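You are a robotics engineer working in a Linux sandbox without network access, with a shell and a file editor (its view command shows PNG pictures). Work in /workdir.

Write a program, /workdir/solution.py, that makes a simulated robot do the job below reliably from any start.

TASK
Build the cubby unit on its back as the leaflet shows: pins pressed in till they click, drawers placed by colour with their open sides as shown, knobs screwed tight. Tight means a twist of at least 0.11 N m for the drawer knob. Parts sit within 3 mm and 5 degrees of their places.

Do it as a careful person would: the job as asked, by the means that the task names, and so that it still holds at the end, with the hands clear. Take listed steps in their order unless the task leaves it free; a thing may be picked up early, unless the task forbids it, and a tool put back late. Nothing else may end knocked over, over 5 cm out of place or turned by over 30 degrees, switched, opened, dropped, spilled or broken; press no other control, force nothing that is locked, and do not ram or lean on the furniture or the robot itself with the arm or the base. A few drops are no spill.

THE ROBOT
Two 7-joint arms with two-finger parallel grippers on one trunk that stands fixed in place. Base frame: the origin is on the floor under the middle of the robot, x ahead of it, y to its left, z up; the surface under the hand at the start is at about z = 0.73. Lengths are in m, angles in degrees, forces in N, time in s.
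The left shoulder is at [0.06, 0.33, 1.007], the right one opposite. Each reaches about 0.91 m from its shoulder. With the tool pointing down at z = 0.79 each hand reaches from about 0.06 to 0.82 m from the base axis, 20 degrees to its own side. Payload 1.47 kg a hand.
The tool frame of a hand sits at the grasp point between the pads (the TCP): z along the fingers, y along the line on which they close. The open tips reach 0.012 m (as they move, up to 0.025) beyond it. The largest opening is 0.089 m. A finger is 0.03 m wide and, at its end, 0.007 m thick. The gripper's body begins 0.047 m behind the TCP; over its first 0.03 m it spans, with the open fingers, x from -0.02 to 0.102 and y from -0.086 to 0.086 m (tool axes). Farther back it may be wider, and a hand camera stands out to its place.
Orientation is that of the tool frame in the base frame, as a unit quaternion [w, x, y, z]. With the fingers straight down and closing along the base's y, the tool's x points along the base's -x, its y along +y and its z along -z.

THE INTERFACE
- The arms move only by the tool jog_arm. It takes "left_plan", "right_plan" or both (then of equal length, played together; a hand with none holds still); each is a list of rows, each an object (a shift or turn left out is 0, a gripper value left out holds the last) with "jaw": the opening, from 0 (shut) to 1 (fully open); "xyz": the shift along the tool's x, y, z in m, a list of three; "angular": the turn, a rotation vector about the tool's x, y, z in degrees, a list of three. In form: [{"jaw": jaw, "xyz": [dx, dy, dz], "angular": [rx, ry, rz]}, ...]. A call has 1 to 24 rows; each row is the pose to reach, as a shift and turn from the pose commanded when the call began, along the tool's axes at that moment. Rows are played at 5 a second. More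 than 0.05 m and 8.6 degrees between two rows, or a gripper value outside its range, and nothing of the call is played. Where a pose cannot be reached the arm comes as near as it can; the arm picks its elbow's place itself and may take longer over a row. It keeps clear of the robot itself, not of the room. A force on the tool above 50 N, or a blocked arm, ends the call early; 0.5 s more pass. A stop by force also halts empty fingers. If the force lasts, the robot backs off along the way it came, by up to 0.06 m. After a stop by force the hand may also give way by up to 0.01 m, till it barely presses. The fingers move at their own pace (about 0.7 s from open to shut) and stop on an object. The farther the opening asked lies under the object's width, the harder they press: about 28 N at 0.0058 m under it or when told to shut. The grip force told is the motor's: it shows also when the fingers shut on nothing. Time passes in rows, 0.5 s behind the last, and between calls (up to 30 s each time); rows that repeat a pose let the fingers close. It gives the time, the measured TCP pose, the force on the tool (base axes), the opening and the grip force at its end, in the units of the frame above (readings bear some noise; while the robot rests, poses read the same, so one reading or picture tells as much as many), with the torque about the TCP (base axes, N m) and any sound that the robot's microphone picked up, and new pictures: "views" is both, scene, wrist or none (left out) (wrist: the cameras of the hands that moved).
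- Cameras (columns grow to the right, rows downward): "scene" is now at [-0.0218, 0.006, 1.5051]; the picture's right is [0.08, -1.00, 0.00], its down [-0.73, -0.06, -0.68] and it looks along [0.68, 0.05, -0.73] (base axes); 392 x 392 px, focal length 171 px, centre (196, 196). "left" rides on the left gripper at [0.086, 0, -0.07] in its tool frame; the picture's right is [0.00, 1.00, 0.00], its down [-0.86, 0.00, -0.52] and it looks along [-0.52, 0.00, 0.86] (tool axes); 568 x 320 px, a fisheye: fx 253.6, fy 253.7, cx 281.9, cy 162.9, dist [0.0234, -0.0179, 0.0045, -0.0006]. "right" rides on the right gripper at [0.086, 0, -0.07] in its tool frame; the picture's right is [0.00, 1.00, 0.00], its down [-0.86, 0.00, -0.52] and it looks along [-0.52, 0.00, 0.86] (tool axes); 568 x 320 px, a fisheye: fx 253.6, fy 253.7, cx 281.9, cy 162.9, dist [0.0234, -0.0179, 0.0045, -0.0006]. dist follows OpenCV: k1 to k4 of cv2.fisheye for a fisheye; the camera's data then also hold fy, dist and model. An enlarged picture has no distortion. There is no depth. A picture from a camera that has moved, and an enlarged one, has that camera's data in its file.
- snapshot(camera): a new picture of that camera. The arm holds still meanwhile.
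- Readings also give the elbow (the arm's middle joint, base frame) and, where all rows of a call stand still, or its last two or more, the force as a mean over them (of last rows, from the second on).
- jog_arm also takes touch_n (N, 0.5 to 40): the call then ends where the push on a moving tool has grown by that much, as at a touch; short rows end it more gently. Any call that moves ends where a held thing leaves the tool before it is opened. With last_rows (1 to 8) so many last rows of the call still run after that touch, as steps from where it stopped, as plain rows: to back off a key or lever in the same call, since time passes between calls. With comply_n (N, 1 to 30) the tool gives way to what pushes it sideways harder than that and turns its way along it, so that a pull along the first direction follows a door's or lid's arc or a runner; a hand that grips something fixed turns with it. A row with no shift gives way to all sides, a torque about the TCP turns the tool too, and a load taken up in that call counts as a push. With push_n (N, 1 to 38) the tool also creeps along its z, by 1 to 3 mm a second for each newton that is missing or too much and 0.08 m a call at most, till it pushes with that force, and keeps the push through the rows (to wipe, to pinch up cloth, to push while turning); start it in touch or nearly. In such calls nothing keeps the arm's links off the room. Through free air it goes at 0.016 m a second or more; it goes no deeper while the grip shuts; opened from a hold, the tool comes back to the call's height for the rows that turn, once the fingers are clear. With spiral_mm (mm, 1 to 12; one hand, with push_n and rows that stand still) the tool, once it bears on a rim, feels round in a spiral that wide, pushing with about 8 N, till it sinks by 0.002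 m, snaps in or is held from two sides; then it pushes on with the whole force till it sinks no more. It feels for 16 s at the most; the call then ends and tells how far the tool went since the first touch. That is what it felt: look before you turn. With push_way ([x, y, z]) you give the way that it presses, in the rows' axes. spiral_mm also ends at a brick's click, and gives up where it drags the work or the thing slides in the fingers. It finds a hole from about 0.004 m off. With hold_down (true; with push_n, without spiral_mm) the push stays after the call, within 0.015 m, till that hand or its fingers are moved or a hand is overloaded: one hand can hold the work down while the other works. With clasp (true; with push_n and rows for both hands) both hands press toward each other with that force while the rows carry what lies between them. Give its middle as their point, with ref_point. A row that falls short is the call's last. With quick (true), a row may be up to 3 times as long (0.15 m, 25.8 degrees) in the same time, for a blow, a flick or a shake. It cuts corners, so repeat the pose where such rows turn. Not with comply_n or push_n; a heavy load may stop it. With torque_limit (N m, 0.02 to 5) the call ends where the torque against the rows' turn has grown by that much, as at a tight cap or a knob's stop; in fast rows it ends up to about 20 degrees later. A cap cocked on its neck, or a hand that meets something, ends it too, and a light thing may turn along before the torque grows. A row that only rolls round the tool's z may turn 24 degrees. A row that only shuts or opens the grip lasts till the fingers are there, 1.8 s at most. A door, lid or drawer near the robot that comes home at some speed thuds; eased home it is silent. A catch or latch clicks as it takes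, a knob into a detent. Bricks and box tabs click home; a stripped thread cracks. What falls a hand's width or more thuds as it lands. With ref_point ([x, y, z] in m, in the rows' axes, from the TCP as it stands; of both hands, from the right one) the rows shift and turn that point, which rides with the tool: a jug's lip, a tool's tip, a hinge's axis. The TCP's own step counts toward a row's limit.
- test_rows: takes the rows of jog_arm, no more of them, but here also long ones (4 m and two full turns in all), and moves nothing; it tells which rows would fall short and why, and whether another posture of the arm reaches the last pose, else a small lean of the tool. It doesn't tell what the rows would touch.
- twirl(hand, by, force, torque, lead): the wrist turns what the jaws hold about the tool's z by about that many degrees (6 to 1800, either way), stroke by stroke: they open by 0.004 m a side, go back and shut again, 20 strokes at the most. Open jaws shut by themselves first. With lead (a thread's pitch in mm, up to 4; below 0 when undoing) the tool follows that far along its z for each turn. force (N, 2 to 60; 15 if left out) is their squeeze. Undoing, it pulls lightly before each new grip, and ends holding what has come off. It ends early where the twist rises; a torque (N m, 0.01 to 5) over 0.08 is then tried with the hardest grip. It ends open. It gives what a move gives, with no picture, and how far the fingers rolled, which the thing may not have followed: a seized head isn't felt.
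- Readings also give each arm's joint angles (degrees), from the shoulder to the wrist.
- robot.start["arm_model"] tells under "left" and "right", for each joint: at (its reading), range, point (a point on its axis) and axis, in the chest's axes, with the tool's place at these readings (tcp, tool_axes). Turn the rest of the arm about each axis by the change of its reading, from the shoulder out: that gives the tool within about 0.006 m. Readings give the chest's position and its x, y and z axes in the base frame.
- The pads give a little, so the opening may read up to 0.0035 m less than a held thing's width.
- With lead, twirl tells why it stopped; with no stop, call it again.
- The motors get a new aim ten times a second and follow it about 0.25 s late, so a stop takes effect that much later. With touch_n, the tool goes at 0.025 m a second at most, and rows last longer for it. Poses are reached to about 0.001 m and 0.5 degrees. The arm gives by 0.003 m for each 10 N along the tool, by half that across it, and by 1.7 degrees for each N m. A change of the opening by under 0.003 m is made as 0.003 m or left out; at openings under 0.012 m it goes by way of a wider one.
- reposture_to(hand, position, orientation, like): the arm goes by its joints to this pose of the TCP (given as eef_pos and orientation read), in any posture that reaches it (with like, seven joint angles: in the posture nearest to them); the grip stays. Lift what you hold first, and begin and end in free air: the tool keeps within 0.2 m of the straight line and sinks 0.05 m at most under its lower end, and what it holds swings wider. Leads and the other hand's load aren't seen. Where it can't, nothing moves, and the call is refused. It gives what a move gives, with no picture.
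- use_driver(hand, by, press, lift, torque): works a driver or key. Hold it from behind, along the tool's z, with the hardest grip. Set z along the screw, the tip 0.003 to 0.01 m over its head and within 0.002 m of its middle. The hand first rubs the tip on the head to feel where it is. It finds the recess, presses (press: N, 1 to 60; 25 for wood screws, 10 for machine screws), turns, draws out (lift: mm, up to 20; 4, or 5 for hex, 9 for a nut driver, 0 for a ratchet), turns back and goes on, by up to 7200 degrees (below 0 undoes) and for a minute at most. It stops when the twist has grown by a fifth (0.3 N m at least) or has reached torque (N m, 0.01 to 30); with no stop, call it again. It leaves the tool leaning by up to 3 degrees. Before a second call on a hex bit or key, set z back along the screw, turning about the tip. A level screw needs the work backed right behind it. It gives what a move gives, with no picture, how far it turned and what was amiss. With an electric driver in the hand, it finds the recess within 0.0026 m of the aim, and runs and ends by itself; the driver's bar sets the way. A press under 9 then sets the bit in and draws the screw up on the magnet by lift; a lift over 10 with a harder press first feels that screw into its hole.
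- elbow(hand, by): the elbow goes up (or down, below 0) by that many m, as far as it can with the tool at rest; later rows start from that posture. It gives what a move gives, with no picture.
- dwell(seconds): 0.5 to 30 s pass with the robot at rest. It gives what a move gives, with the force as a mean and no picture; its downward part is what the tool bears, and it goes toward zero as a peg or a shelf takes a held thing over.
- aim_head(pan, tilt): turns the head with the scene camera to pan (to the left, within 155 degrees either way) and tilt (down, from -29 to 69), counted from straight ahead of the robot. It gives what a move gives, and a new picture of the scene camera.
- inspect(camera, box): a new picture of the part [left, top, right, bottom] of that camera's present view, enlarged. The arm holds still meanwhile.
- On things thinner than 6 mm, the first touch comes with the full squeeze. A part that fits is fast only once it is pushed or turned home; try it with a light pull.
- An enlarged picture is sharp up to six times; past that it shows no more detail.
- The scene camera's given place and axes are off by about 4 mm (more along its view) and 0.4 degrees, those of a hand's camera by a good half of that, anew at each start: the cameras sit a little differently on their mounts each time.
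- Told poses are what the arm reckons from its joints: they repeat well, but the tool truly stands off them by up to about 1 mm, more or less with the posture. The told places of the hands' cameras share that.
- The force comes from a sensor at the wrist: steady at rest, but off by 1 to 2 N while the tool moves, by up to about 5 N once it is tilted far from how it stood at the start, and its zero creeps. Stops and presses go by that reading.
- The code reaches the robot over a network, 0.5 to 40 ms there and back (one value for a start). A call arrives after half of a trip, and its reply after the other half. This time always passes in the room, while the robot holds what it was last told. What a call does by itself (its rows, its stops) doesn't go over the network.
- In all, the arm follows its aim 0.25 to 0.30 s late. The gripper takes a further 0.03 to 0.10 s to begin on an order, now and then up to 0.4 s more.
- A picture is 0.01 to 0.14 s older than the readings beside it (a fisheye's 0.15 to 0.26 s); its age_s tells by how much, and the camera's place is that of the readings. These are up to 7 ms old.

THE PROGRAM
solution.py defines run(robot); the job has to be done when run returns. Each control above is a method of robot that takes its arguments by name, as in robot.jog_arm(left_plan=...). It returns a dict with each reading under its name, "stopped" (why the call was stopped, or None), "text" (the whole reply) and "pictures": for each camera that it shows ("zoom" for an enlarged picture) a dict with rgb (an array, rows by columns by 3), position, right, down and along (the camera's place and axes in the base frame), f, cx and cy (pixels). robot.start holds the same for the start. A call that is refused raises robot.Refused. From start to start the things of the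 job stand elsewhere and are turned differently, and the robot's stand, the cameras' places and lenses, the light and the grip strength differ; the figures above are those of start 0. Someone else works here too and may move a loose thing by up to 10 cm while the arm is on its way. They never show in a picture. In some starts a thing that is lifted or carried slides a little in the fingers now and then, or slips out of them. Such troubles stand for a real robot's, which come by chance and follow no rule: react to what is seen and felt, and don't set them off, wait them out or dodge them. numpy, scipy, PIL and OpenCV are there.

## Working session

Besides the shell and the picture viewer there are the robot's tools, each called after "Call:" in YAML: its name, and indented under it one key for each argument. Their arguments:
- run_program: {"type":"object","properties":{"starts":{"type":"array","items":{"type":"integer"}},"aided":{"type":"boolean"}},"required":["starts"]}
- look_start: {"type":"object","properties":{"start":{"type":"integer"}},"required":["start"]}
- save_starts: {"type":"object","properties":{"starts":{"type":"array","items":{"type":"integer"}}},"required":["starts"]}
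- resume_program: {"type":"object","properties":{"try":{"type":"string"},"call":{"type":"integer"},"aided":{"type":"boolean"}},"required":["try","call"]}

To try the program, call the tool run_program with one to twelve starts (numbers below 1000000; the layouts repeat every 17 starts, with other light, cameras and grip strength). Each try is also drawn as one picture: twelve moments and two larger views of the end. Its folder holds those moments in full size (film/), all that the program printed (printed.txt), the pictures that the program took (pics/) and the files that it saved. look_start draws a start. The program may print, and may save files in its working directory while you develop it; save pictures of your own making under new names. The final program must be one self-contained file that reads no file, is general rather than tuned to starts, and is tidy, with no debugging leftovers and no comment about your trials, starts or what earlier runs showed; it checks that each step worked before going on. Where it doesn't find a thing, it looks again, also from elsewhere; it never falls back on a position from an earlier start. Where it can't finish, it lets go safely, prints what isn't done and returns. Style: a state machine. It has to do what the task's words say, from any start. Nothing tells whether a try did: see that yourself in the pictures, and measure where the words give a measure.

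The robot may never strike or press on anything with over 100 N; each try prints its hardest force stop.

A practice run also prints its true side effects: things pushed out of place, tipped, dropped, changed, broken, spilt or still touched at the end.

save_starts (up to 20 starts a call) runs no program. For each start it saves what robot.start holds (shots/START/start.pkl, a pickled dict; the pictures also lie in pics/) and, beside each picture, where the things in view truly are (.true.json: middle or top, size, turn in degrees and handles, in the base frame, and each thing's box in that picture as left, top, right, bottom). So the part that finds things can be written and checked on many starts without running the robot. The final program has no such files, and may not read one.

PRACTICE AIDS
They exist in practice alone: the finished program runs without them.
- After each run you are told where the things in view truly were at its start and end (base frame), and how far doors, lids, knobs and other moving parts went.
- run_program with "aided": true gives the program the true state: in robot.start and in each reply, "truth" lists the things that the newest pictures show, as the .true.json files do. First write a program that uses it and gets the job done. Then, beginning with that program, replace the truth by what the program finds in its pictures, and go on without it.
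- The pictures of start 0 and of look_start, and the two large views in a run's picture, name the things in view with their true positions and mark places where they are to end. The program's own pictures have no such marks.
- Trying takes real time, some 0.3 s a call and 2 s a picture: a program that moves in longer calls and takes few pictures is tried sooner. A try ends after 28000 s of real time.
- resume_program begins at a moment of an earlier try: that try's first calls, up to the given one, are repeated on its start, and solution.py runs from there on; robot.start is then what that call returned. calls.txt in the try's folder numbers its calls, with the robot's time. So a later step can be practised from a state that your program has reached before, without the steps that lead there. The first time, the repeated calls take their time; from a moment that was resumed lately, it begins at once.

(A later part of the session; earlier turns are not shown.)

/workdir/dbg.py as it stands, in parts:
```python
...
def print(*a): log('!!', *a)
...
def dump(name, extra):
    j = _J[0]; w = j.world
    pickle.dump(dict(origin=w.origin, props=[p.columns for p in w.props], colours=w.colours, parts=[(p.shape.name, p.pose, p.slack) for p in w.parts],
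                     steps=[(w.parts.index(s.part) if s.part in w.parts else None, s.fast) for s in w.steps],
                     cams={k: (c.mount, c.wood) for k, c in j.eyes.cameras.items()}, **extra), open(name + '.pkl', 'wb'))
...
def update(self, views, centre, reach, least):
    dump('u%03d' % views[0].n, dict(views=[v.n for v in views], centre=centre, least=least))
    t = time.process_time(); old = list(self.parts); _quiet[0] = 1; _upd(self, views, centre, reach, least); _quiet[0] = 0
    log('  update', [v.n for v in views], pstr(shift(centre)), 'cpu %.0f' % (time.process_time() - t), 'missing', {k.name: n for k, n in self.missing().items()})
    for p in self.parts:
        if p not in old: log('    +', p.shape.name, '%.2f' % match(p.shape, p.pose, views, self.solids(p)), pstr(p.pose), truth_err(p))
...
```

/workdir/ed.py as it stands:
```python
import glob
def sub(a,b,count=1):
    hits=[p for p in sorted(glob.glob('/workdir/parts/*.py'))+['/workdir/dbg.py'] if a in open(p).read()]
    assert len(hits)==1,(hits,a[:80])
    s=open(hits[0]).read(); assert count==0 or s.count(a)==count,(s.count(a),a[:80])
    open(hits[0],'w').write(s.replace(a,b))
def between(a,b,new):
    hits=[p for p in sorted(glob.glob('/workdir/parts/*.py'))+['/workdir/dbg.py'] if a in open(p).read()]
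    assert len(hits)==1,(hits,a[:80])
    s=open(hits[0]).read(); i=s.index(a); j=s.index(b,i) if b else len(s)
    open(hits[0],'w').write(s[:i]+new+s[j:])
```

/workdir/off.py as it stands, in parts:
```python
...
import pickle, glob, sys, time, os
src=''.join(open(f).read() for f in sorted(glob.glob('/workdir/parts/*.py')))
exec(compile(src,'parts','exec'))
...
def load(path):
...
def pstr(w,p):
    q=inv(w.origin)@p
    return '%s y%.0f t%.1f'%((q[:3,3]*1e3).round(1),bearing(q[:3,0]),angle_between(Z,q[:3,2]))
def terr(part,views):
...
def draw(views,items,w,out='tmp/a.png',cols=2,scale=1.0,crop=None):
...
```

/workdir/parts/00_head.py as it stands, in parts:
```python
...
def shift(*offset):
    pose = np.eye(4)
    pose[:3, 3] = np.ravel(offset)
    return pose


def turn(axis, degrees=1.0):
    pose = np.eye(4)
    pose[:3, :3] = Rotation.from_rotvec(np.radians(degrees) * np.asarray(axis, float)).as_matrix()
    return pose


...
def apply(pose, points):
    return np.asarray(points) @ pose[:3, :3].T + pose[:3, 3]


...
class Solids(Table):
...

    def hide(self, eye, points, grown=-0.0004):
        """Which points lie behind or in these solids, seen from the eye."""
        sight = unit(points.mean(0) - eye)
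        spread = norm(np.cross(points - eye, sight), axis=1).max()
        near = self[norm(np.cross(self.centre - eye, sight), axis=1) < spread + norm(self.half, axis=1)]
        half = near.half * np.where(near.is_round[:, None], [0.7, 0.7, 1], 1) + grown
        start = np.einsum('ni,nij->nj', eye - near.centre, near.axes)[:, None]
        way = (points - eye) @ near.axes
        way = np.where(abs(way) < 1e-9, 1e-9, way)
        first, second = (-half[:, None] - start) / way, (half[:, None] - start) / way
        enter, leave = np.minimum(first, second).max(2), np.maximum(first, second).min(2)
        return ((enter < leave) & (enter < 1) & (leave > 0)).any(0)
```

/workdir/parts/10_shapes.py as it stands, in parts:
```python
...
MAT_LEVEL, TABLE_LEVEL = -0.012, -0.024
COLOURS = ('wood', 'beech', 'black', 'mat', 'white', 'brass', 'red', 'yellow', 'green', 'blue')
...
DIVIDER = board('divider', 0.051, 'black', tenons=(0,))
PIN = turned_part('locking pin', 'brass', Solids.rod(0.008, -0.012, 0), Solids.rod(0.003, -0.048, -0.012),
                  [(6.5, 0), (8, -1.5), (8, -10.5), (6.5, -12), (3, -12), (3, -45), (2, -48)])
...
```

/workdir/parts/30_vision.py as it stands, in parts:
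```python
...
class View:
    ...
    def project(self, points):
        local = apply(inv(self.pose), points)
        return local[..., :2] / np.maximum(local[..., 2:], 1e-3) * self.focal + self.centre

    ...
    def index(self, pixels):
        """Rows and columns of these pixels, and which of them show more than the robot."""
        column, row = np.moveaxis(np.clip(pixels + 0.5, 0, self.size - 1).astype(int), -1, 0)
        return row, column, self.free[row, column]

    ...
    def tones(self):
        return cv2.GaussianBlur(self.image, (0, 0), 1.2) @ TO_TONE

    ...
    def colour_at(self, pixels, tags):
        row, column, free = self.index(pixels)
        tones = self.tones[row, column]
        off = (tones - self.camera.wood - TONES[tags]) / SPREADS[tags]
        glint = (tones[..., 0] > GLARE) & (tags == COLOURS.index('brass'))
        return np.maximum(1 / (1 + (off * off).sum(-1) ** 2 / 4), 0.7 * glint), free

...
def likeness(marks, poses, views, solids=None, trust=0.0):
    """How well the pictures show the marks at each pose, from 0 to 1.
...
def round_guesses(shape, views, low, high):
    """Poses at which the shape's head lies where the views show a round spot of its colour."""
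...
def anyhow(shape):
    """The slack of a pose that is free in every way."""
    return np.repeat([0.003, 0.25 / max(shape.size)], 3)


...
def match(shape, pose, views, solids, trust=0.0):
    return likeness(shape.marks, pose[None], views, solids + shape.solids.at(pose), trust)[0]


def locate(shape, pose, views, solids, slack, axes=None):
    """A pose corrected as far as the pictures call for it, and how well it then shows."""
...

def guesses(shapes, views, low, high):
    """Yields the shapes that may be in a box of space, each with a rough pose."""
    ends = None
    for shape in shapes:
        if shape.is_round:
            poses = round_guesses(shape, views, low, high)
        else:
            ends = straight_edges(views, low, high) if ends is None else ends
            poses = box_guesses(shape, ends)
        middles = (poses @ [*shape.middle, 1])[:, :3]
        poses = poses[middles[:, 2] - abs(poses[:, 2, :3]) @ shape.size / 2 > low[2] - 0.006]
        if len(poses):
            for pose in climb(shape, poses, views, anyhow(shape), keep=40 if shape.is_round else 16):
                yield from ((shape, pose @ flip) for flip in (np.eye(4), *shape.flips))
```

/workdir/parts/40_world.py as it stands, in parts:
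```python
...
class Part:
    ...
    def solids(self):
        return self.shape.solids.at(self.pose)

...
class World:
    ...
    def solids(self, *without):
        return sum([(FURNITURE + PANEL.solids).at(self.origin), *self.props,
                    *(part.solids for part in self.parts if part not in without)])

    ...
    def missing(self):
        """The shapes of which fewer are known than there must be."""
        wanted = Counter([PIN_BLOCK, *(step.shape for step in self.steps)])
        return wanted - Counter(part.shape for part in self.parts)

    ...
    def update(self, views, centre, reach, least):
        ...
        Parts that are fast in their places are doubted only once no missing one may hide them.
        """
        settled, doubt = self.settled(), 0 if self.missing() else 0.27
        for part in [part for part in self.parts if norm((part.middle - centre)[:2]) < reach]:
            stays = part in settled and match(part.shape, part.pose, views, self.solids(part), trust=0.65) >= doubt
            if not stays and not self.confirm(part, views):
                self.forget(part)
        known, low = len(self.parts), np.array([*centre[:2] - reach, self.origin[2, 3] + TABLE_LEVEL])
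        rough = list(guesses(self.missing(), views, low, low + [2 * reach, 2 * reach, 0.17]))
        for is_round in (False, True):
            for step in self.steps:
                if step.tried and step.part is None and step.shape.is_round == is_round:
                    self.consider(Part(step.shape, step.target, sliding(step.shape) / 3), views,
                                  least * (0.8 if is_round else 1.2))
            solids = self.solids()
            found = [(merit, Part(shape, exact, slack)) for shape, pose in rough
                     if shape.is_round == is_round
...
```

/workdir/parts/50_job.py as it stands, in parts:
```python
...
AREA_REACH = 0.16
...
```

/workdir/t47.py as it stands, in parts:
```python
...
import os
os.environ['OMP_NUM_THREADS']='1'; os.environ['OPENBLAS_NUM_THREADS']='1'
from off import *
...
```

Call:
run_program:
  starts: [6,7,8,9,10,109]
  aided: true

```text
start 6: the program ran to its end; ended at 2093 s after 1434 calls; force stops 0; side effects: none; picture: runs/042_start6/film.png
truly, at the start (base frame, m): side panel middle [0.34, 0.17, 0.781], turned 0.0 degrees; side panel middle [0.4, 0.17, 0.781], turned 0.0 degrees; shelf board middle [0.46, 0.2, 0.777], turned -90.0 degrees; shelf board middle [0.52, 0.2, 0.777], turned -90.0 degrees; shelf board middle [0.58, 0.2, 0.777], turned -90.0 degrees; divider middle [0.33, -0.005, 0.781], turned 0.0 degrees; divider middle [0.33, -0.1, 0.781], turned 0.0 degrees; divider middle [0.33, -0.195, 0.781], turned 0.0 degrees; small red drawer middle [0.607, -0.401, 0.786], turned -56.0 degrees; small yellow drawer middle [0.48, -0.405, 0.786], turned -95.0 degrees; small blue drawer middle [0.57, -0.315, 0.786], turned -100.0 degrees; small green drawer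 middle [0.499, -0.305, 0.786], turned 83.0 degrees; drawer knob middle [0.42, -0.271, 0.753], turned -26.0 degrees; locking pin middle [0.294, -0.245, 0.766], turned -58.0 degrees; drawer knob middle [0.421, -0.373, 0.753], turned 2.0 degrees; locking pin middle [0.281, -0.365, 0.766], turned -91.0 degrees
truly, at the end (base frame, m): side panel middle [0.491, -0.201, 0.785], turned -90.0 degrees; side panel middle [0.491, -0.001, 0.785], turned 90.0 degrees; shelf board middle [0.555, -0.101, 0.789], turned -90.0 degrees; shelf board middle [0.427, -0.101, 0.789], turned 90.0 degrees; shelf board middle [0.49, -0.101, 0.789], turned 90.0 degrees; divider middle [0.33, -0.005, 0.781], turned 0.0 degrees; divider middle [0.33, -0.1, 0.781], turned 0.0 degrees; divider middle [0.33, -0.195, 0.781], turned 0.0 degrees; small red drawer middle [0.571, 0.1, 0.786], turned -60.0 degrees; small yellow drawer middle [0.48, -0.405, 0.786], turned -95.0 degrees; small blue drawer middle [0.37, 0.082, 0.786], turned 0.0 degrees; small green drawer middle [0.499, -0.305, 0.786], turned 83.0 degrees; drawer knob middle [0.42, -0.271, 0.753], turned -26.0 degrees; locking pin middle [0.555, -0.001, 0.812], turned -50.0 degrees; drawer knob middle [0.421, -0.373, 0.753], turned 2.0 degrees; locking pin middle [0.555, -0.201, 0.812], turned -91.0 degrees
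done 9 troubles 10

start 7: the program ran to its end; ended at 4726 s after 3266 calls; force stops 0; side effects: none; picture: runs/042_start7/film.png
truly, at the start (base frame, m): side panel middle [0.29, 0.27, 0.781], turned 0.0 degrees; side panel middle [0.35, 0.27, 0.781], turned 0.0 degrees; shelf board middle [0.41, 0.3, 0.777], turned -90.0 degrees; shelf board middle [0.47, 0.3, 0.777], turned -90.0 degrees; shelf board middle [0.53, 0.3, 0.777], turned -90.0 degrees; divider middle [0.28, 0.095, 0.781], turned 0.0 degrees; divider middle [0.28, 0.0, 0.781], turned 0.0 degrees; divider middle [0.28, -0.095, 0.781], turned 0.0 degrees; small red drawer middle [0.556, -0.326, 0.786], turned 20.0 degrees; small yellow drawer middle [0.43, -0.305, 0.786], turned -95.0 degrees; small blue drawer middle [0.537, -0.198, 0.786], turned 82.0 degrees; small green drawer middle [0.43, -0.215, 0.786], turned -82.0 degrees; drawer knob middle [0.374, -0.153, 0.753], turned -12.0 degrees; locking pin middle [0.28, -0.161, 0.766], turned 176.0 degrees; drawer knob middle [0.366, -0.236, 0.753], turned 56.0 degrees; locking pin middle [0.209, -0.236, 0.745], turned -80.0 degrees
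truly, at the end (base frame, m): side panel middle [0.441, 0.1, 0.785], turned 90.0 degrees; side panel middle [0.44, -0.1, 0.785], turned 90.0 degrees; shelf board middle [0.504, 0.0, 0.789], turned 90.0 degrees; shelf board middle [0.376, 0.0, 0.789], turned -90.0 degrees; shelf board middle [0.441, 0.0, 0.789], turned -90.0 degrees; divider middle [0.28, 0.095, 0.781], turned 0.0 degrees; divider middle [0.28, 0.0, 0.781], turned 0.0 degrees; divider middle [0.521, 0.2, 0.781], turned -27.0 degrees; small red drawer middle [0.556, -0.326, 0.786], turned 20.0 degrees; small yellow drawer middle [0.43, -0.305, 0.786], turned -95.0 degrees; small blue drawer middle [0.537, -0.198, 0.786], turned 82.0 degrees; small green drawer middle [0.43, -0.215, 0.786], turned -82.0 degrees; drawer knob middle [0.374, -0.153, 0.753], turned -12.0 degrees; locking pin middle [0.505, 0.1, 0.812], turned 176.0 degrees; drawer knob middle [0.366, -0.236, 0.753], turned 56.0 degrees; locking pin middle [0.377, 0.1, 0.812], turned -72.0 degrees
done 8 troubles 19

start 8: the program ran to its end; ended at 753 s after 518 calls; force stops 0; side effects: none; picture: runs/042_start8/film.png
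truly, at the start (base frame, m): side panel middle [0.34, 0.32, 0.781], turned 0.0 degrees; side panel middle [0.4, 0.32, 0.781], turned 0.0 degrees; shelf board middle [0.46, 0.35, 0.777], turned -90.0 degrees; shelf board middle [0.52, 0.35, 0.777], turned -90.0 degrees; shelf board middle [0.58, 0.35, 0.777], turned -90.0 degrees; divider middle [0.33, 0.145, 0.781], turned 0.0 degrees; divider middle [0.33, 0.05, 0.781], turned 0.0 degrees; divider middle [0.33, -0.045, 0.781], turned 0.0 degrees; small red drawer middle [0.699, -0.239, 0.756], turned 132.0 degrees; small yellow drawer middle [0.538, -0.304, 0.786], turned 65.0 degrees; small blue drawer middle [0.57, -0.165, 0.786], turned -100.0 degrees; small green drawer middle [0.491, -0.123, 0.786], turned 35.0 degrees; drawer knob middle [0.392, -0.127, 0.753], turned -4.0 degrees; locking pin middle [0.345, -0.122, 0.766], turned 92.0 degrees; drawer knob middle [0.445, -0.196, 0.753], turned -21.0 degrees; locking pin middle [0.283, -0.176, 0.766], turned 119.0 degrees
truly, at the end (base frame, m): side panel middle [0.491, -0.049, 0.785], turned 90.0 degrees; side panel middle [0.491, 0.151, 0.785], turned 90.0 degrees; shelf board middle [0.491, 0.051, 0.789], turned -90.0 degrees; shelf board middle [0.555, 0.051, 0.789], turned 90.0 degrees; shelf board middle [0.427, 0.051, 0.789], turned -90.0 degrees; divider middle [0.33, 0.145, 0.781], turned 0.0 degrees; divider middle [0.33, 0.05, 0.781], turned 0.0 degrees; divider middle [0.33, -0.045, 0.781], turned 0.0 degrees; small red drawer middle [0.699, -0.239, 0.756], turned 132.0 degrees; small yellow drawer middle [0.538, -0.304, 0.786], turned 65.0 degrees; small blue drawer middle [0.57, -0.165, 0.786], turned -100.0 degrees; small green drawer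 middle [0.491, -0.123, 0.786], turned 35.0 degrees; drawer knob middle [0.392, -0.127, 0.753], turned -4.0 degrees; locking pin middle [0.427, -0.049, 0.812], turned 51.0 degrees; drawer knob middle [0.445, -0.196, 0.753], turned -21.0 degrees; locking pin middle [0.555, 0.15, 0.812], turned -108.0 degrees
done 9 troubles 4

start 9: the program ran to its end; ended at 1342 s after 915 calls; force stops 0; side effects: none; picture: runs/042_start9/film.png
truly, at the start (base frame, m): side panel middle [0.34, 0.17, 0.781], turned 0.0 degrees; side panel middle [0.4, 0.17, 0.781], turned 0.0 degrees; shelf board middle [0.46, 0.2, 0.777], turned -90.0 degrees; shelf board middle [0.52, 0.2, 0.777], turned -90.0 degrees; shelf board middle [0.58, 0.2, 0.777], turned -90.0 degrees; divider middle [0.33, -0.005, 0.781], turned 0.0 degrees; divider middle [0.33, -0.1, 0.781], turned 0.0 degrees; divider middle [0.33, -0.195, 0.781], turned 0.0 degrees; small red drawer middle [0.584, -0.435, 0.786], turned 149.0 degrees; small yellow drawer middle [0.479, -0.477, 0.786], turned -66.0 degrees; small blue drawer middle [0.57, -0.315, 0.786], turned -100.0 degrees; small green drawer middle [0.48, -0.315, 0.786], turned -82.0 degrees; drawer knob middle [0.395, -0.295, 0.753], turned -90.0 degrees; locking pin middle [0.302, -0.265, 0.766], turned -56.0 degrees; drawer knob middle [0.395, -0.351, 0.753], turned -90.0 degrees; locking pin middle [0.271, -0.353, 0.766], turned 10.0 degrees
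truly, at the end (base frame, m): side panel middle [0.491, -0.2, 0.785], turned -90.0 degrees; side panel middle [0.491, 0.0, 0.785], turned 90.0 degrees; shelf board middle [0.491, -0.1, 0.789], turned 90.0 degrees; shelf board middle [0.427, -0.1, 0.789], turned -90.0 degrees; shelf board middle [0.555, -0.1, 0.789], turned -90.0 degrees; divider middle [0.33, -0.005, 0.781], turned 0.0 degrees; divider middle [0.33, -0.1, 0.781], turned 0.0 degrees; divider middle [0.33, -0.195, 0.781], turned 0.0 degrees; small red drawer middle [0.584, -0.435, 0.786], turned 150.0 degrees; small yellow drawer middle [0.479, -0.477, 0.786], turned -66.0 degrees; small blue drawer middle [0.57, -0.315, 0.786], turned -100.0 degrees; small green drawer middle [0.48, -0.315, 0.786], turned -82.0 degrees; drawer knob middle [0.395, -0.295, 0.753], turned -90.0 degrees; locking pin middle [0.427, -0.2, 0.812], turned 157.0 degrees; drawer knob middle [0.395, -0.351, 0.753], turned -90.0 degrees; locking pin middle [0.555, -0.2, 0.812], turned 2.0 degrees
done 9 troubles 6

start 10: the program ran to its end; ended at 1766 s after 1119 calls; force stops 0; side effects: none; picture: runs/042_start10/film.png
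truly, at the start (base frame, m): side panel middle [0.44, 0.22, 0.781], turned 0.0 degrees; side panel middle [0.5, 0.22, 0.781], turned 0.0 degrees; shelf board middle [0.56, 0.25, 0.777], turned -90.0 degrees; shelf board middle [0.62, 0.25, 0.777], turned -90.0 degrees; shelf board middle [0.68, 0.25, 0.777], turned -90.0 degrees; divider middle [0.43, 0.045, 0.781], turned 0.0 degrees; divider middle [0.43, -0.05, 0.781], turned 0.0 degrees; divider middle [0.43, -0.145, 0.781], turned 0.0 degrees; small red drawer middle [0.677, -0.384, 0.786], turned 18.0 degrees; small yellow drawer middle [0.562, -0.394, 0.786], turned 83.0 degrees; small blue drawer middle [0.706, -0.232, 0.786], turned 16.0 degrees; small green drawer middle [0.549, -0.257, 0.786], turned 177.0 degrees; drawer knob middle [0.469, -0.163, 0.753], turned -62.0 degrees; locking pin middle [0.399, -0.153, 0.766], turned -155.0 degrees; drawer knob middle [0.47, -0.32, 0.753], turned -93.0 degrees; locking pin middle [0.408, -0.287, 0.766], turned 24.0 degrees
truly, at the end (base frame, m): side panel middle [0.59, -0.151, 0.785], turned -90.0 degrees; side panel middle [0.591, 0.049, 0.785], turned 90.0 degrees; shelf board middle [0.527, -0.051, 0.789], turned 90.0 degrees; shelf board middle [0.655, -0.051, 0.789], turned -90.0 degrees; shelf board middle [0.591, -0.051, 0.789], turned 90.0 degrees; divider middle [0.43, 0.045, 0.781], turned 0.0 degrees; divider middle [0.43, -0.05, 0.781], turned 0.0 degrees; divider middle [0.43, -0.145, 0.781], turned 0.0 degrees; small red drawer middle [0.677, -0.384, 0.786], turned 18.0 degrees; small yellow drawer middle [0.562, -0.394, 0.786], turned 83.0 degrees; small blue drawer middle [0.471, 0.129, 0.786], turned -150.0 degrees; small green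 drawer middle [0.549, -0.257, 0.786], turned 177.0 degrees; drawer knob middle [0.469, -0.163, 0.753], turned -62.0 degrees; locking pin middle [0.527, 0.049, 0.812], turned 146.0 degrees; drawer knob middle [0.47, -0.32, 0.753], turned -93.0 degrees; locking pin middle [0.654, -0.151, 0.812], turned 24.0 degrees
done 8 troubles 20

start 109: the program ran to its end; ended at 836 s after 575 calls; force stops 0; side effects: none; picture: runs/042_start109/film.png
truly, at the start (base frame, m): side panel middle [0.29, 0.27, 0.781], turned 0.0 degrees; side panel middle [0.35, 0.27, 0.781], turned 0.0 degrees; shelf board middle [0.41, 0.3, 0.777], turned -90.0 degrees; shelf board middle [0.47, 0.3, 0.777], turned -90.0 degrees; shelf board middle [0.53, 0.3, 0.777], turned -90.0 degrees; divider middle [0.28, 0.095, 0.781], turned 0.0 degrees; divider middle [0.28, 0.0, 0.781], turned 0.0 degrees; divider middle [0.28, -0.095, 0.781], turned 0.0 degrees; small red drawer middle [0.556, -0.326, 0.786], turned 20.0 degrees; small yellow drawer middle [0.43, -0.305, 0.786], turned -95.0 degrees; small blue drawer middle [0.537, -0.198, 0.786], turned 82.0 degrees; small green drawer middle [0.43, -0.215, 0.786], turned -82.0 degrees; drawer knob middle [0.374, -0.153, 0.753], turned -12.0 degrees; locking pin middle [0.28, -0.161, 0.766], turned 176.0 degrees; drawer knob middle [0.366, -0.236, 0.753], turned 56.0 degrees; locking pin middle [0.209, -0.236, 0.745], turned -80.0 degrees
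truly, at the end (base frame, m): side panel middle [0.44, 0.101, 0.785], turned 90.0 degrees; side panel middle [0.441, -0.099, 0.785], turned 90.0 degrees; shelf board middle [0.377, 0.0, 0.789], turned 90.0 degrees; shelf board middle [0.505, 0.001, 0.789], turned -90.0 degrees; shelf board middle [0.441, 0.001, 0.789], turned -90.0 degrees; divider middle [0.28, 0.095, 0.781], turned 0.0 degrees; divider middle [0.28, 0.0, 0.781], turned 0.0 degrees; divider middle [0.28, -0.095, 0.781], turned 0.0 degrees; small red drawer middle [0.556, -0.326, 0.786], turned 20.0 degrees; small yellow drawer middle [0.43, -0.305, 0.786], turned -95.0 degrees; small blue drawer middle [0.537, -0.198, 0.786], turned 82.0 degrees; small green drawer middle [0.43, -0.215, 0.786], turned -82.0 degrees; drawer knob middle [0.374, -0.153, 0.753], turned -12.0 degrees; locking pin middle [0.505, -0.099, 0.812], turned 169.0 degrees; drawer knob middle [0.366, -0.236, 0.753], turned 56.0 degrees; locking pin middle [0.377, -0.099, 0.812], turned -147.0 degrees
done 9 troubles 4
```

```bash
cd /workdir && for s in 6 7 10 9; do echo == $s; grep "PLANTED\|PUSH\|!!\|+ locking\|STEP" runs/042_start$s/log.txt | awk '/PLANTED/{p=1} p' | cut -c1-150 | sed 's/locking pin/pin/; s/there is no pin that a hand can take/none/; s/ERR.*\] /E /' | awk '{k=$2$3$4; if(k!=last) print; last=k}' > tmp/l$s.txt; wc -l tmp/l$s.txt; done; tail -62 tmp/l7.txt | cut -c1-135
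```

```text
== 6
45 tmp/l6.txt
== 7
40 tmp/l7.txt
== 10
58 tmp/l10.txt
== 9
39 tmp/l9.txt
 358.9   PLANTED at [-95.8 160.1  66.8] y-0 t0.2
 358.9 !! FIT: dropped
 378.8     + pin 0.48 [-56.2 143.2  -3.1] y-39 t83.0 
 397.8 STEP 5 pin right [-160.4 -160.6   35.8] y0 t0.0 lean 0 roll 52 g [0. 0. 9.] w16 FIT 1.3 cpu 1.5
 435.9 STEP 6 pin right [-234.  -312.5   23.9] y0 t0.0 lean 15 roll -5 g [ 5.4 -0.   8.3] w16 FIT 1.8 cpu 1.5
 455.2   PLANTED at [-42.4 160.4  79.6] y1 t0.2
 455.2 !! FIT: dropped
 478.3     + pin 0.46 [-42.1 160.8  36. ] y0 t0.0 
 498.4 STEP 6 pin left [-42.1 160.8  36. ] y0 t0.0 lean 0 roll -64 g [0. 0. 9.] w16 FIT 1.3 cpu 1.6
 538.9 STEP 7 pin right [-209.  -239.2   -0.5] y-3 t69.1 lean 9 roll -27 g [-18.2   0.    4.5] w16 FIT 6.3 cpu 1.4
 559.3   PLANTED at [-105.4  -15.5   71.9] y-3 t68.7
 559.3 !! FIT: dropped
 575.6     + pin 0.42 [-144.4  -75.7   -0.8] y175 t79.1 E ty-65.0 tt82
 600.2 STEP 7 divider left [-160.6  -96.    65.9] y90 t0.0 lean 0 roll -28 g [  0.    0.  -15.1] w12 SET_DOWN 6.0 cpu 3.8
 626.1 STEP 7 pin left [-144.4  -75.8   -0.8] y175 t79.1 lean 4 roll 54 g [-22.9   0.  -16.2] w16 SET_DOWN 18.3 cpu 3.0
 684.7     + pin 0.44 [  0.3 204.3  -1.8] y90 t78.0 E ty-145.0 tt82
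 706.8 STEP 7 pin left [  0.3 204.3  -1.8] y90 t78.0 lean 48 roll -99 g [-19.2   0.    7.2] w16 FIT 3.2 cpu 2.8
 761.2 !! CHOOSE: none
 774.7     + pin 0.46 [-55.4 142.6  -1.2] y-38 t80.2 
 797.1 PUSH pin [-55.3 142.4  -1.2] y-37 t80.0 left [-30.3 154.   14.9] y90 t180.0 > [-144.3  154.    14.9] y90 t180.0 1.8 cpu 13.5
 843.5     + pin 0.45 [-157.5  127.5   -1.2] y-95 t79.7 
 866.5 STEP 8 pin left [-157.5  127.5   -1.2] y-95 t79.7 lean 10 roll -64 g [-21.   0. -12.] w16 SET_DOWN 18.7 cpu 3.0
 917.1     + pin 0.44 [ -1.  206.5  -5.1] y90 t84.3 
 939.7 STEP 8 pin left [ -1.  206.5  -5.1] y90 t84.3 lean 6 roll 112 g [-21.   0.  -2.] w16 SET_DOWN 18.3 cpu 2.7
1016.8     + pin 0.43 [  1.4 206.7  -2.3] y88 t80.2 
1039.5 STEP 8 pin left [  1.4 206.7  -2.3] y88 t80.2 lean 50 roll -103 g [-19.2   0.    7.2] w16 FIT 3.2 cpu 2.9
1059.9   PLANTED at [ 114.  -105.1   78.4] y87 t80.8
1059.9 !! FIT: dropped
1089.9     + pin 0.43 [ 115.2 -100.2   -0.5] y88 t79.0 
1109.4 PUSH pin [ 115.1 -100.    -0.5] y89 t78.9 right [ 122.5 -134.    23.6] y90 t162.0 > [122.5 -20.   23.6] y90 t162.0 50.4 cpu 8.4
1150.8     + pin 0.41 [115.    5.7  -2.8] y90 t79.6 
1169.5 PUSH pin [115.    5.7  -2.8] y90 t80.0 left [122.5 -56.3  20.4] y-0 t180.0 > [123.6  85.7  20.4] y-0 t180.0 48.8 cpu 7.4
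1214.2     + pin 0.45 [117.8 102.3  -2.4] y89 t79.9 
1233.0 PUSH pin [117.8 102.3  -2.4] y89 t80.4 left [113.9 122.   17.4] y-135 t162.0 > [138.   98.   17.4] y-135 t162.0 4.9 cpu 10.2
1533.2 !! CHOOSE: none
3216.4     + pin 0.34 [136.2  77.6  -1.6] y50 t78.1 
3238.3 !! CHOOSE: none
4427.9     + pin 0.35 [136.1  77.7  -3.2] y51 t78.8 
4451.4 !! CHOOSE: none
4725.7 !! Not done: pin, divider, divider, divider, green drawer, blue drawer, yellow drawer, red drawer, knob, knob, knob, knob.
```

```bash
cd /workdir && grep -A14 "^1233.0" runs/042_start7/log.txt | cut -c1-170 | grep update; tail -34 tmp/l10.txt | cut -c1-135; cat t35.py
```

```text
1233.0   update [185, 186, 187, 188] [ 0.  0. 60.] y0 t0.0 cpu 1 missing {}
1274.7   update [189, 190, 191, 192] [138.9  75.2  19.9] y0 t0.0 cpu 2 missing {'locking pin': 1}
1297.7   update [193, 194, 195, 196] [130.   0.  20.] y0 t0.0 cpu 1 missing {'locking pin': 1}
1319.0   update [197, 198, 199, 200] [130. 300.  20.] y0 t0.0 cpu 2 missing {'locking pin': 1}
1341.6   update [201, 202, 203, 204] [-100.   -0.   20.] y0 t0.0 cpu 2 missing {'locking pin': 1}
1362.6   update [205, 206, 207, 208] [-30. 290.  20.] y0 t0.0 cpu 2 missing {'locking pin': 1}
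1383.3   update [209, 210, 211, 212] [  90. -290.   20.] y0 t0.0 cpu 2 missing {'locking pin': 1}
1401.0   update [213, 214, 215, 216] [-170.  300.   20.] y0 t0.0 cpu 1 missing {'locking pin': 1}
 913.4 !! FIT: dropped
 933.6     + pin 0.36 [-56.4 157.9 -12. ] y180 t180.0 
 952.5 !! CHOOSE: none
 980.7     + pin 0.38 [-56.7 157.4 -12. ] y180 t180.0 
1004.1 PUSH pin [-56.7 157.4 -12. ] y180 t180.0 left [-30.1 183.9  19.4] y45 t144.0 > [-64.3 149.9  19.4] y45 t144.0 53.5 cpu 17.6
1053.8     + pin 0.38 [-76.5 135.6 -12. ] y180 t180.0 
1077.1 !! CHOOSE: none
1106.8     + pin 0.37 [-77.3 135.2 -12. ] y180 t180.0 
1130.8 !! CHOOSE: none
1160.1     + pin 0.41 [-77.  135.3 -12. ] y180 t180.0 
1182.4 !! CHOOSE: none
1211.7     + pin 0.41 [-76.6 135.4 -12. ] y180 t180.0 
1235.5 !! CHOOSE: none
1265.8     + pin 0.37 [-77.  135.1 -12. ] y180 t180.0 
1288.1 !! CHOOSE: none
1319.5     + pin 0.41 [-76.8 134.7 -10.2] y180 t178.5 
1341.6 !! CHOOSE: none
1372.0     + pin 0.42 [-76.6 135.3 -12. ] y180 t180.0 
1394.2 !! CHOOSE: none
1423.5     + pin 0.44 [-76.9 134.7 -10.7] y180 t179.2 
1446.1 !! CHOOSE: none
1475.0     + pin 0.38 [-76.8 135.2 -12. ] y180 t180.0 
1498.0 !! CHOOSE: none
1526.7     + pin 0.36 [-76.8 135.4 -12. ] y180 t180.0 
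1550.1 !! CHOOSE: none
1580.3     + pin 0.39 [-76.9 135.3 -12. ] y180 t180.0 
1603.5 !! CHOOSE: none
1633.1     + pin 0.38 [-76.5 134.9 -12. ] y180 t180.0 
1656.3 !! CHOOSE: none
1686.9     + pin 0.38 [-76.7 135.  -12. ] y180 t180.0 
1710.8 !! CHOOSE: none
1742.0     + pin 0.40 [-76.6 135.2 -12. ] y180 t180.0 
1766.3 !! CHOOSE: none
1766.3 !! Not done: pin, divider, divider, divider, green drawer, blue drawer, yellow drawer, red drawer, knob, knob, knob, knob.
# why was a missing part not found: t35.py RUN/uNNN [true x y z in unit mm] 
from off import *
f=sys.argv[1]
w,views,d=load('runs/%s.pkl'%f)
at=apply(w.origin,np.array(list(map(float,sys.argv[2:5])))/1e3)
_c=World.consider; C=[]
def consider(self,part,views,least):
    s=self.solids()
    if part.shape in self.missing() and norm(part.middle-at)<.04 and len(C)<8:
        C.append(part); print(part.shape.name,pstr(self,part.pose),terr(part,views)[1],'overlap %.1f'%(self.overlap(part.shape,part.pose,self.parts)*1e3),'gap %.1f'%(part.solids.gap(s)*1e3),'m %.2f'%match(part.shape,part.pose,views,s))
    _c(self,part,views,least)
World.consider=consider
_g=guesses
def guesses(shapes,views,low,high):
    n=0
    for shape,pose in _g(shapes,views,low,high):
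        if norm(apply(pose,shape.middle)-at)<.03 and n<6: n+=1; print('  rough',shape.name,pstr(w,pose),'%.2f'%match(shape,pose,views,w.solids()),'ov %.1f'%(w.overlap(shape,pose,w.parts)*1e3))
        yield shape,pose
w.update(views,d['centre'],AREA_REACH,d['least'])
print('missing',{k.name:n for k,n in w.missing().items()})
draw(views,[(p.shape,p.pose) for p in C[:1]],w,cols=4,scale=.62,crop=(at,.09))
```

```bash
cd /workdir && python t35.py 042_start7/u189 136 77 -3; cp tmp/a.png tmp/b.png; f=$(grep -B1 "^ 980.7     +" runs/042_start10/log.txt | head -1 | sed 's/.*update \[\([0-9]*\),.*/\1/'); echo $f; python t35.py 042_start10/u$f -56 157 -6 | tail -3; python - <<'E'
import cv2,numpy as np
cv2.imwrite('/workdir/tmp/a.png',np.vstack([cv2.imread('/workdir/tmp/b.png'),cv2.imread('/workdir/tmp/a.png')]))
E
```

```text
missing {'locking pin': 1}
147
missing {}
```

View /workdir/tmp/a.png

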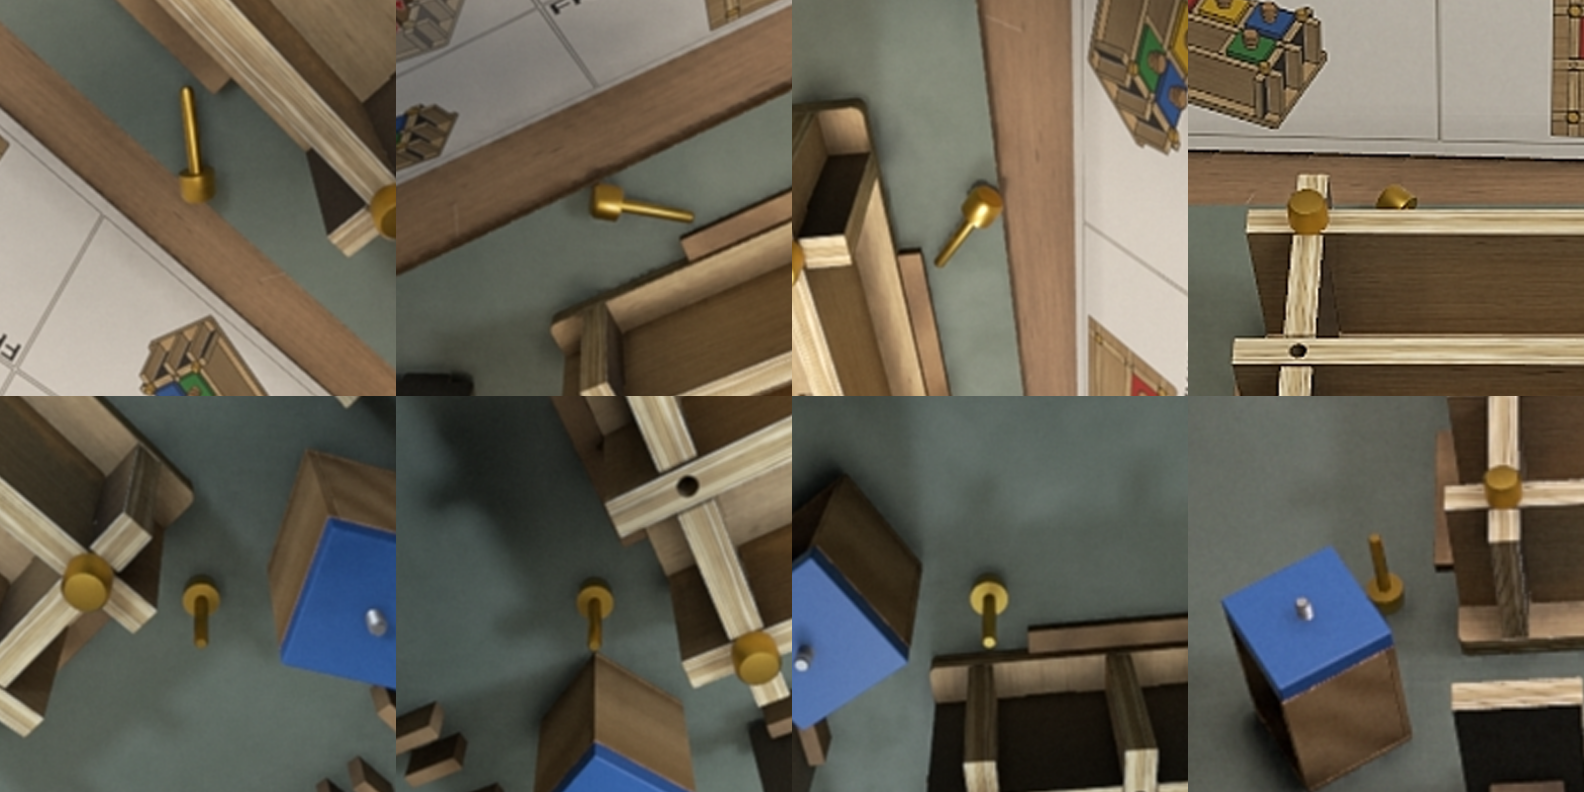

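```bash
cd /workdir && cat > t48.py <<'E'
from off import *
f=sys.argv[1]
w,views,d=load('runs/%s.pkl'%f)
at=apply(w.origin,np.array(list(map(float,sys.argv[2:5])))/1e3)
low=np.array([*d['centre'][:2]-AREA_REACH,w.origin[2,3]+TABLE_LEVEL]); high=low+[.32,.32,.17]
P=round_guesses(PIN,views,low,high); n=len(P)//40
M=(P[::n]@[*PIN.middle,1])[:,:3]
print([(k,(apply(inv(w.origin),m)*1e3).round().astype(int).tolist()) for k,m in enumerate(M) if k<12 or norm(m-at)<.02])
for v in views:
    r,c,fr=v.index(v.project(at)); print(v.name,fr,(v.tones[r,c]-v.camera.wood).round(2).tolist(),v.colour_at(v.project(at[None]),COLOURS.index('brass'))[0].round(2).tolist())
g=[(round(match(PIN,p,views,w.solids()),2),pstr(w,p)) for s,p in guesses([PIN],views,low,high)]
print(len(g),g[:6])
pose=w.origin@shift(.1362,.0776,-.0016)@turn(Z,50)@turn(Y,80)
pose=locate(PIN,pose,views,w.solids(),anyhow(PIN))[0]; print(pstr(w,pose),match(PIN,pose,views,w.solids()),[round(match(PIN,pose,[v],w.solids()),2) for v in views],likeness(PIN.marks[PIN.marks.tag>=0],pose[None],views)[0].round(2),likeness(PIN.sample,pose[None],views)[0].round(2))
E
python t48.py 042_start7/u189 132 73 -3
```

```text
[(0, [63, 99, 80]), (1, [251, 104, 104]), (2, [135, 71, -4]), (3, [210, 152, 40]), (4, [200, -45, 36]), (5, [263, 84, 132]), (6, [216, -48, 12]), (7, [3, 118, -24]), (8, [71, 119, 48]), (9, [-5, 114, -12]), (10, [228, -48, -4]), (11, [3, 126, -4])]
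left True [-0.61, 0.13, 0.59] [0.99]
left True [-0.47, 0.08, 0.51] [1.0]
left True [0.08, -0.05, 0.14] [0.31]
scene True [-0.6, 0.1, 0.48] [1.0]
39 [(0.48, '[64.5 98.9 82.1] y120 t5.8'), (0.45, '[63.7 99.3 81.7] y78 t4.9'), (0.35, '[64.6 99.3 80.3] y-20 t14.8'), (0.45, '[64.4 99.3 82.8] y-80 t5.6'), (0.45, '[63.7 99.9 81.6] y-45 t3.4'), (0.41, '[63.5 97.9 82.3] y166 t19.5')]
[135.7  77.6  -2.3] y49 t79.5 0.3669794847284627 [0.35, 0.29, 0.28, 0.18] 0.68 0.26
```

```bash
cd /workdir && python - <<'E'
from ed import *
sub('''    def hide(self, eye, points, grown=-0.0004):''','''    def contain(self, points):
        """Which points lie in these solids, each taken as a box."""
        return np.any([(abs((points - centre) @ axes) < half).all(1) for centre, axes, half, _ in zip(*self.columns)], 0)

    def hide(self, eye, points, grown=-0.0004):''')
sub('''def guesses(shapes, views, low, high):
    """Yields the shapes that may be in a box of space, each with a rough pose."""''','''def guesses(shapes, views, solids, low, high):
    """Yields the shapes that may be in a box of space, outside the known solids, each with a rough pose."""''')
sub('''        poses = poses[middles[:, 2] - abs(poses[:, 2, :3]) @ shape.size / 2 > low[2] - 0.006]
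''','''        feet = middles[:, 2] - abs(poses[:, 2, :3]) @ shape.size / 2
        poses = poses[(feet > low[2] - 0.006) & ~solids.contain(middles)]
''')
sub("guesses(self.missing(), views, low,","guesses(self.missing(), views, self.solids(), low,")
E
cat > t49.py <<'E'
# regression of update over dumps: t49.py partsdir out.pkl glob...
import os,sys,glob,pickle,time
os.environ['OMP_NUM_THREADS']='1'; os.environ['OPENBLAS_NUM_THREADS']='1'
exec(open('off.py').read().replace('/workdir/parts/','/workdir/%s/'%sys.argv[1]))
cv2.setNumThreads(1)
import multiprocessing as mp
def one(f):
    w,views,d=load(f); old=list(w.parts); t=time.process_time()
    w.update(views,d['centre'],AREA_REACH,d['least'])
    return f,[(p.shape.name,apply(inv(w.origin),p.middle)*1e3,pstr(w,p.pose),round(match(p.shape,p.pose,views,w.solids(p)),2),terr(p,views)[1]) for p in w.parts if p not in old],time.process_time()-t
files=open(sys.argv[3]).read().split()
with mp.Pool(2) as P: R=P.map(one,files,1)
pickle.dump(R,open(sys.argv[2],'wb')); print(len(R),sum(len(r[1]) for r in R),'cpu',sum(r[2] for r in R))
E
cat > t50.py <<'E'
import pickle,sys,numpy as np
A,B=[{r[0]:r[1] for r in pickle.load(open(f,'rb'))} for f in sys.argv[1:3]]
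for f in A:
    if f not in B: continue
    for tag,a,b in (('-',A[f],B[f]),('+',B[f],A[f])):
        for p in a:
            if not any(q[0]==p[0] and np.linalg.norm(q[1]-p[1])<6 for q in b): print(tag,f[5:-4],p[0],p[2],p[3],p[4][:24])
E
python - <<'E'
import glob,pickle,numpy as np
from collections import Counter
out=[]; first=[]
for f in sorted(glob.glob('/workdir/runs/04[012]*/u*.pkl')):
    d=pickle.load(open(f,'rb')); n=len(d['parts'])
    if n<17: first.append(f[9:])
    elif n<21: out.append(f[9:])
print(len(out),len(first),Counter(f.split('/')[1] for f in out).most_common(6))
rng=np.random.default_rng(0); cnt=Counter(f.split('/')[1] for f in out)
out=[f for f in out if rng.random()<min(1,25/cnt[f.split('/')[1]])]+first[::4]
out+=['runs/041_start114/u%d.pkl'%k for k in (200,204,265,269,273)]+['runs/042_start7/u189.pkl','runs/042_start7/u193.pkl']
out=sorted(set(out)); print(len(out)); open('/workdir/tmp/reg.txt','w').write('\n'.join(out))
E
(python t49.py parts tmp/new.pkl tmp/reg.txt; python t49.py parts_good_2150 tmp/old.pkl tmp/reg.txt; python t50.py tmp/old.pkl tmp/new.pkl) 2>&1 | tail -70
```

```text
516 55 [('042_start7', 177), ('041_start110', 141), ('041_start111', 65), ('041_start114', 64), ('042_start6', 40), ('041_start109', 5)]
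154
154 161 cpu 326.07381549300004
154 144 cpu 339.25214415100004
+ 041_start109/u042 shelf board [109.7 301.2  69.5] y89 t17.5 0.57 ERR[-0.4  0.6 -0.9] ty-9
+ 041_start109/u100 locking pin [-109.9  -80.4   -2.1] y45 t81.1 0.35 ERR[0.6 1.8 2.7] ty162.0
+ 041_start110/u153 divider [-11.1  -0.8  41.3] y-20 t90.8 0.38 ERR[11.8  0.7 16.9] ty0.
+ 041_start110/u171 divider [-14.7 -76.7  22.1] y170 t91.2 0.5 ERR[ 7.1  0.1 -2.1] ty0.
+ 041_start110/u323 divider [-12.4 -77.4  22. ] y-0 t90.0 0.47 ERR[11.1 -0.3 -2.9] ty0.
+ 041_start111/u154 yellow drawer [ -74.6 -281.    37.7] y-108 t89.3 0.55 ERR[ 3.8 -4.   0.1] ty-6
+ 041_start111/u158 yellow drawer [ -75.9 -281.1   37.9] y-49 t89.3 0.54 ERR[ 2.6 -4.1  0.3] ty-6
+ 041_start111/u162 yellow drawer [ -75.6 -281.2   37.9] y-35 t88.8 0.54 ERR[ 2.8 -4.2 -0.1] ty-6
+ 041_start111/u170 yellow drawer [ -74.6 -280.6   38.1] y-148 t88.7 0.51 ERR[ 4.  -3.5 -0. ] ty-6
+ 041_start111/u278 yellow drawer [ -75.2 -281.4   37.4] y-40 t89.3 0.55 ERR[ 3.5 -4.2 -0.3] ty-6
+ 041_start111/u282 yellow drawer [ -75.4 -281.1   38.3] y-24 t89.1 0.57 ERR[ 3.1 -4.   0.5] ty-6
+ 041_start111/u314 yellow drawer [ -74.9 -282.2   37. ] y-111 t89.2 0.53 ERR[ 3.1 -5.5 -0.7] ty-6
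+ 041_start111/u326 yellow drawer [ -74.9 -280.3   37.4] y-113 t89.0 0.53 ERR[ 3.7 -3.2 -0.5] ty-6
- 041_start111/u338 knob [198.7  17.9   3.4] y-138 t59.0 0.28 
+ 041_start111/u366 yellow drawer [ -75.  -281.4   37.8] y-39 t89.0 0.53 ERR[ 3.2 -4.6 -0.1] ty-6
+ 041_start111/u382 yellow drawer [ -74.9 -280.8   38.6] y-148 t88.8 0.51 ERR[ 3.9 -3.6  0.6] ty-6
+ 041_start117/u061 divider [-150.7    1.6   77. ] y-90 t1.6 0.42 ERR[ 8.8  0.1 11.2] ty0.
+ 041_start117/u075 divider [-88.4  95.6  43.8] y120 t88.6 0.49 
+ 042_start6/u275 locking pin [ 165.9 -365.3  -13.8] y97 t79.8 0.35 
- 042_start7/u732 locking pin [206.5 146.1  42.4] y-146 t56.5 0.28 
+ 042_start9/u188 locking pin [ 82.3 206.8  -2.8] y47 t81.3 0.51 ERR[4.1 1.6 2.3] ty-46.0
```

```bash
cd /workdir && sed -i 's/guesses(\[PIN\],views,low,high)/guesses([PIN],views,w.solids(),low,high)/' t48.py && sed -i 's/def guesses(shapes,views,low,high)/def guesses(shapes,views,solids,low,high)/; s/_g(shapes,views,low,high)/_g(shapes,views,solids,low,high)/' t35.py && python t48.py 042_start7/u189 132 73 -3 | tail -2; python t35.py 042_start7/u189 136 77 -3; cat > t51.py <<'E'
from off import *
L=[]
for f in sys.argv[1:]:
    w,views,d=load('runs/%s.pkl'%f); old=list(w.parts); w.update(views,d['centre'],AREA_REACH,d['least'])
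    new=[p for p in w.parts if p not in old and p.shape is DIVIDER][-1:]
    draw(views,[(p.shape,p.pose) for p in new],w,cols=4,scale=.5,crop=(new[0].middle,.07)); L.append(cv2.imread('tmp/a.png'))
cv2.imwrite('tmp/a.png',np.vstack(L))
E
python t51.py 041_start117/u061 041_start117/u075
```

```text
40 [(0.37, '[132.   72.8   2.4] y119 t7.8'), (0.22, '[198.4 -37.8  36.7] y51 t63.0'), (0.39, '[132.   72.3   1.9] y-25 t1.7'), (0.29, '[135.2  75.5  -4.3] y67 t25.0'), (0.23, '[199.9 -40.1  40. ] y63 t30.8'), (0.36, '[130.3  70.8   3.7] y-107 t15.4')]
[135.7  77.6  -2.3] y49 t79.5 0.3669794847284627 [0.35, 0.29, 0.28, 0.18] 0.68 0.26
missing {'locking pin': 1}
```

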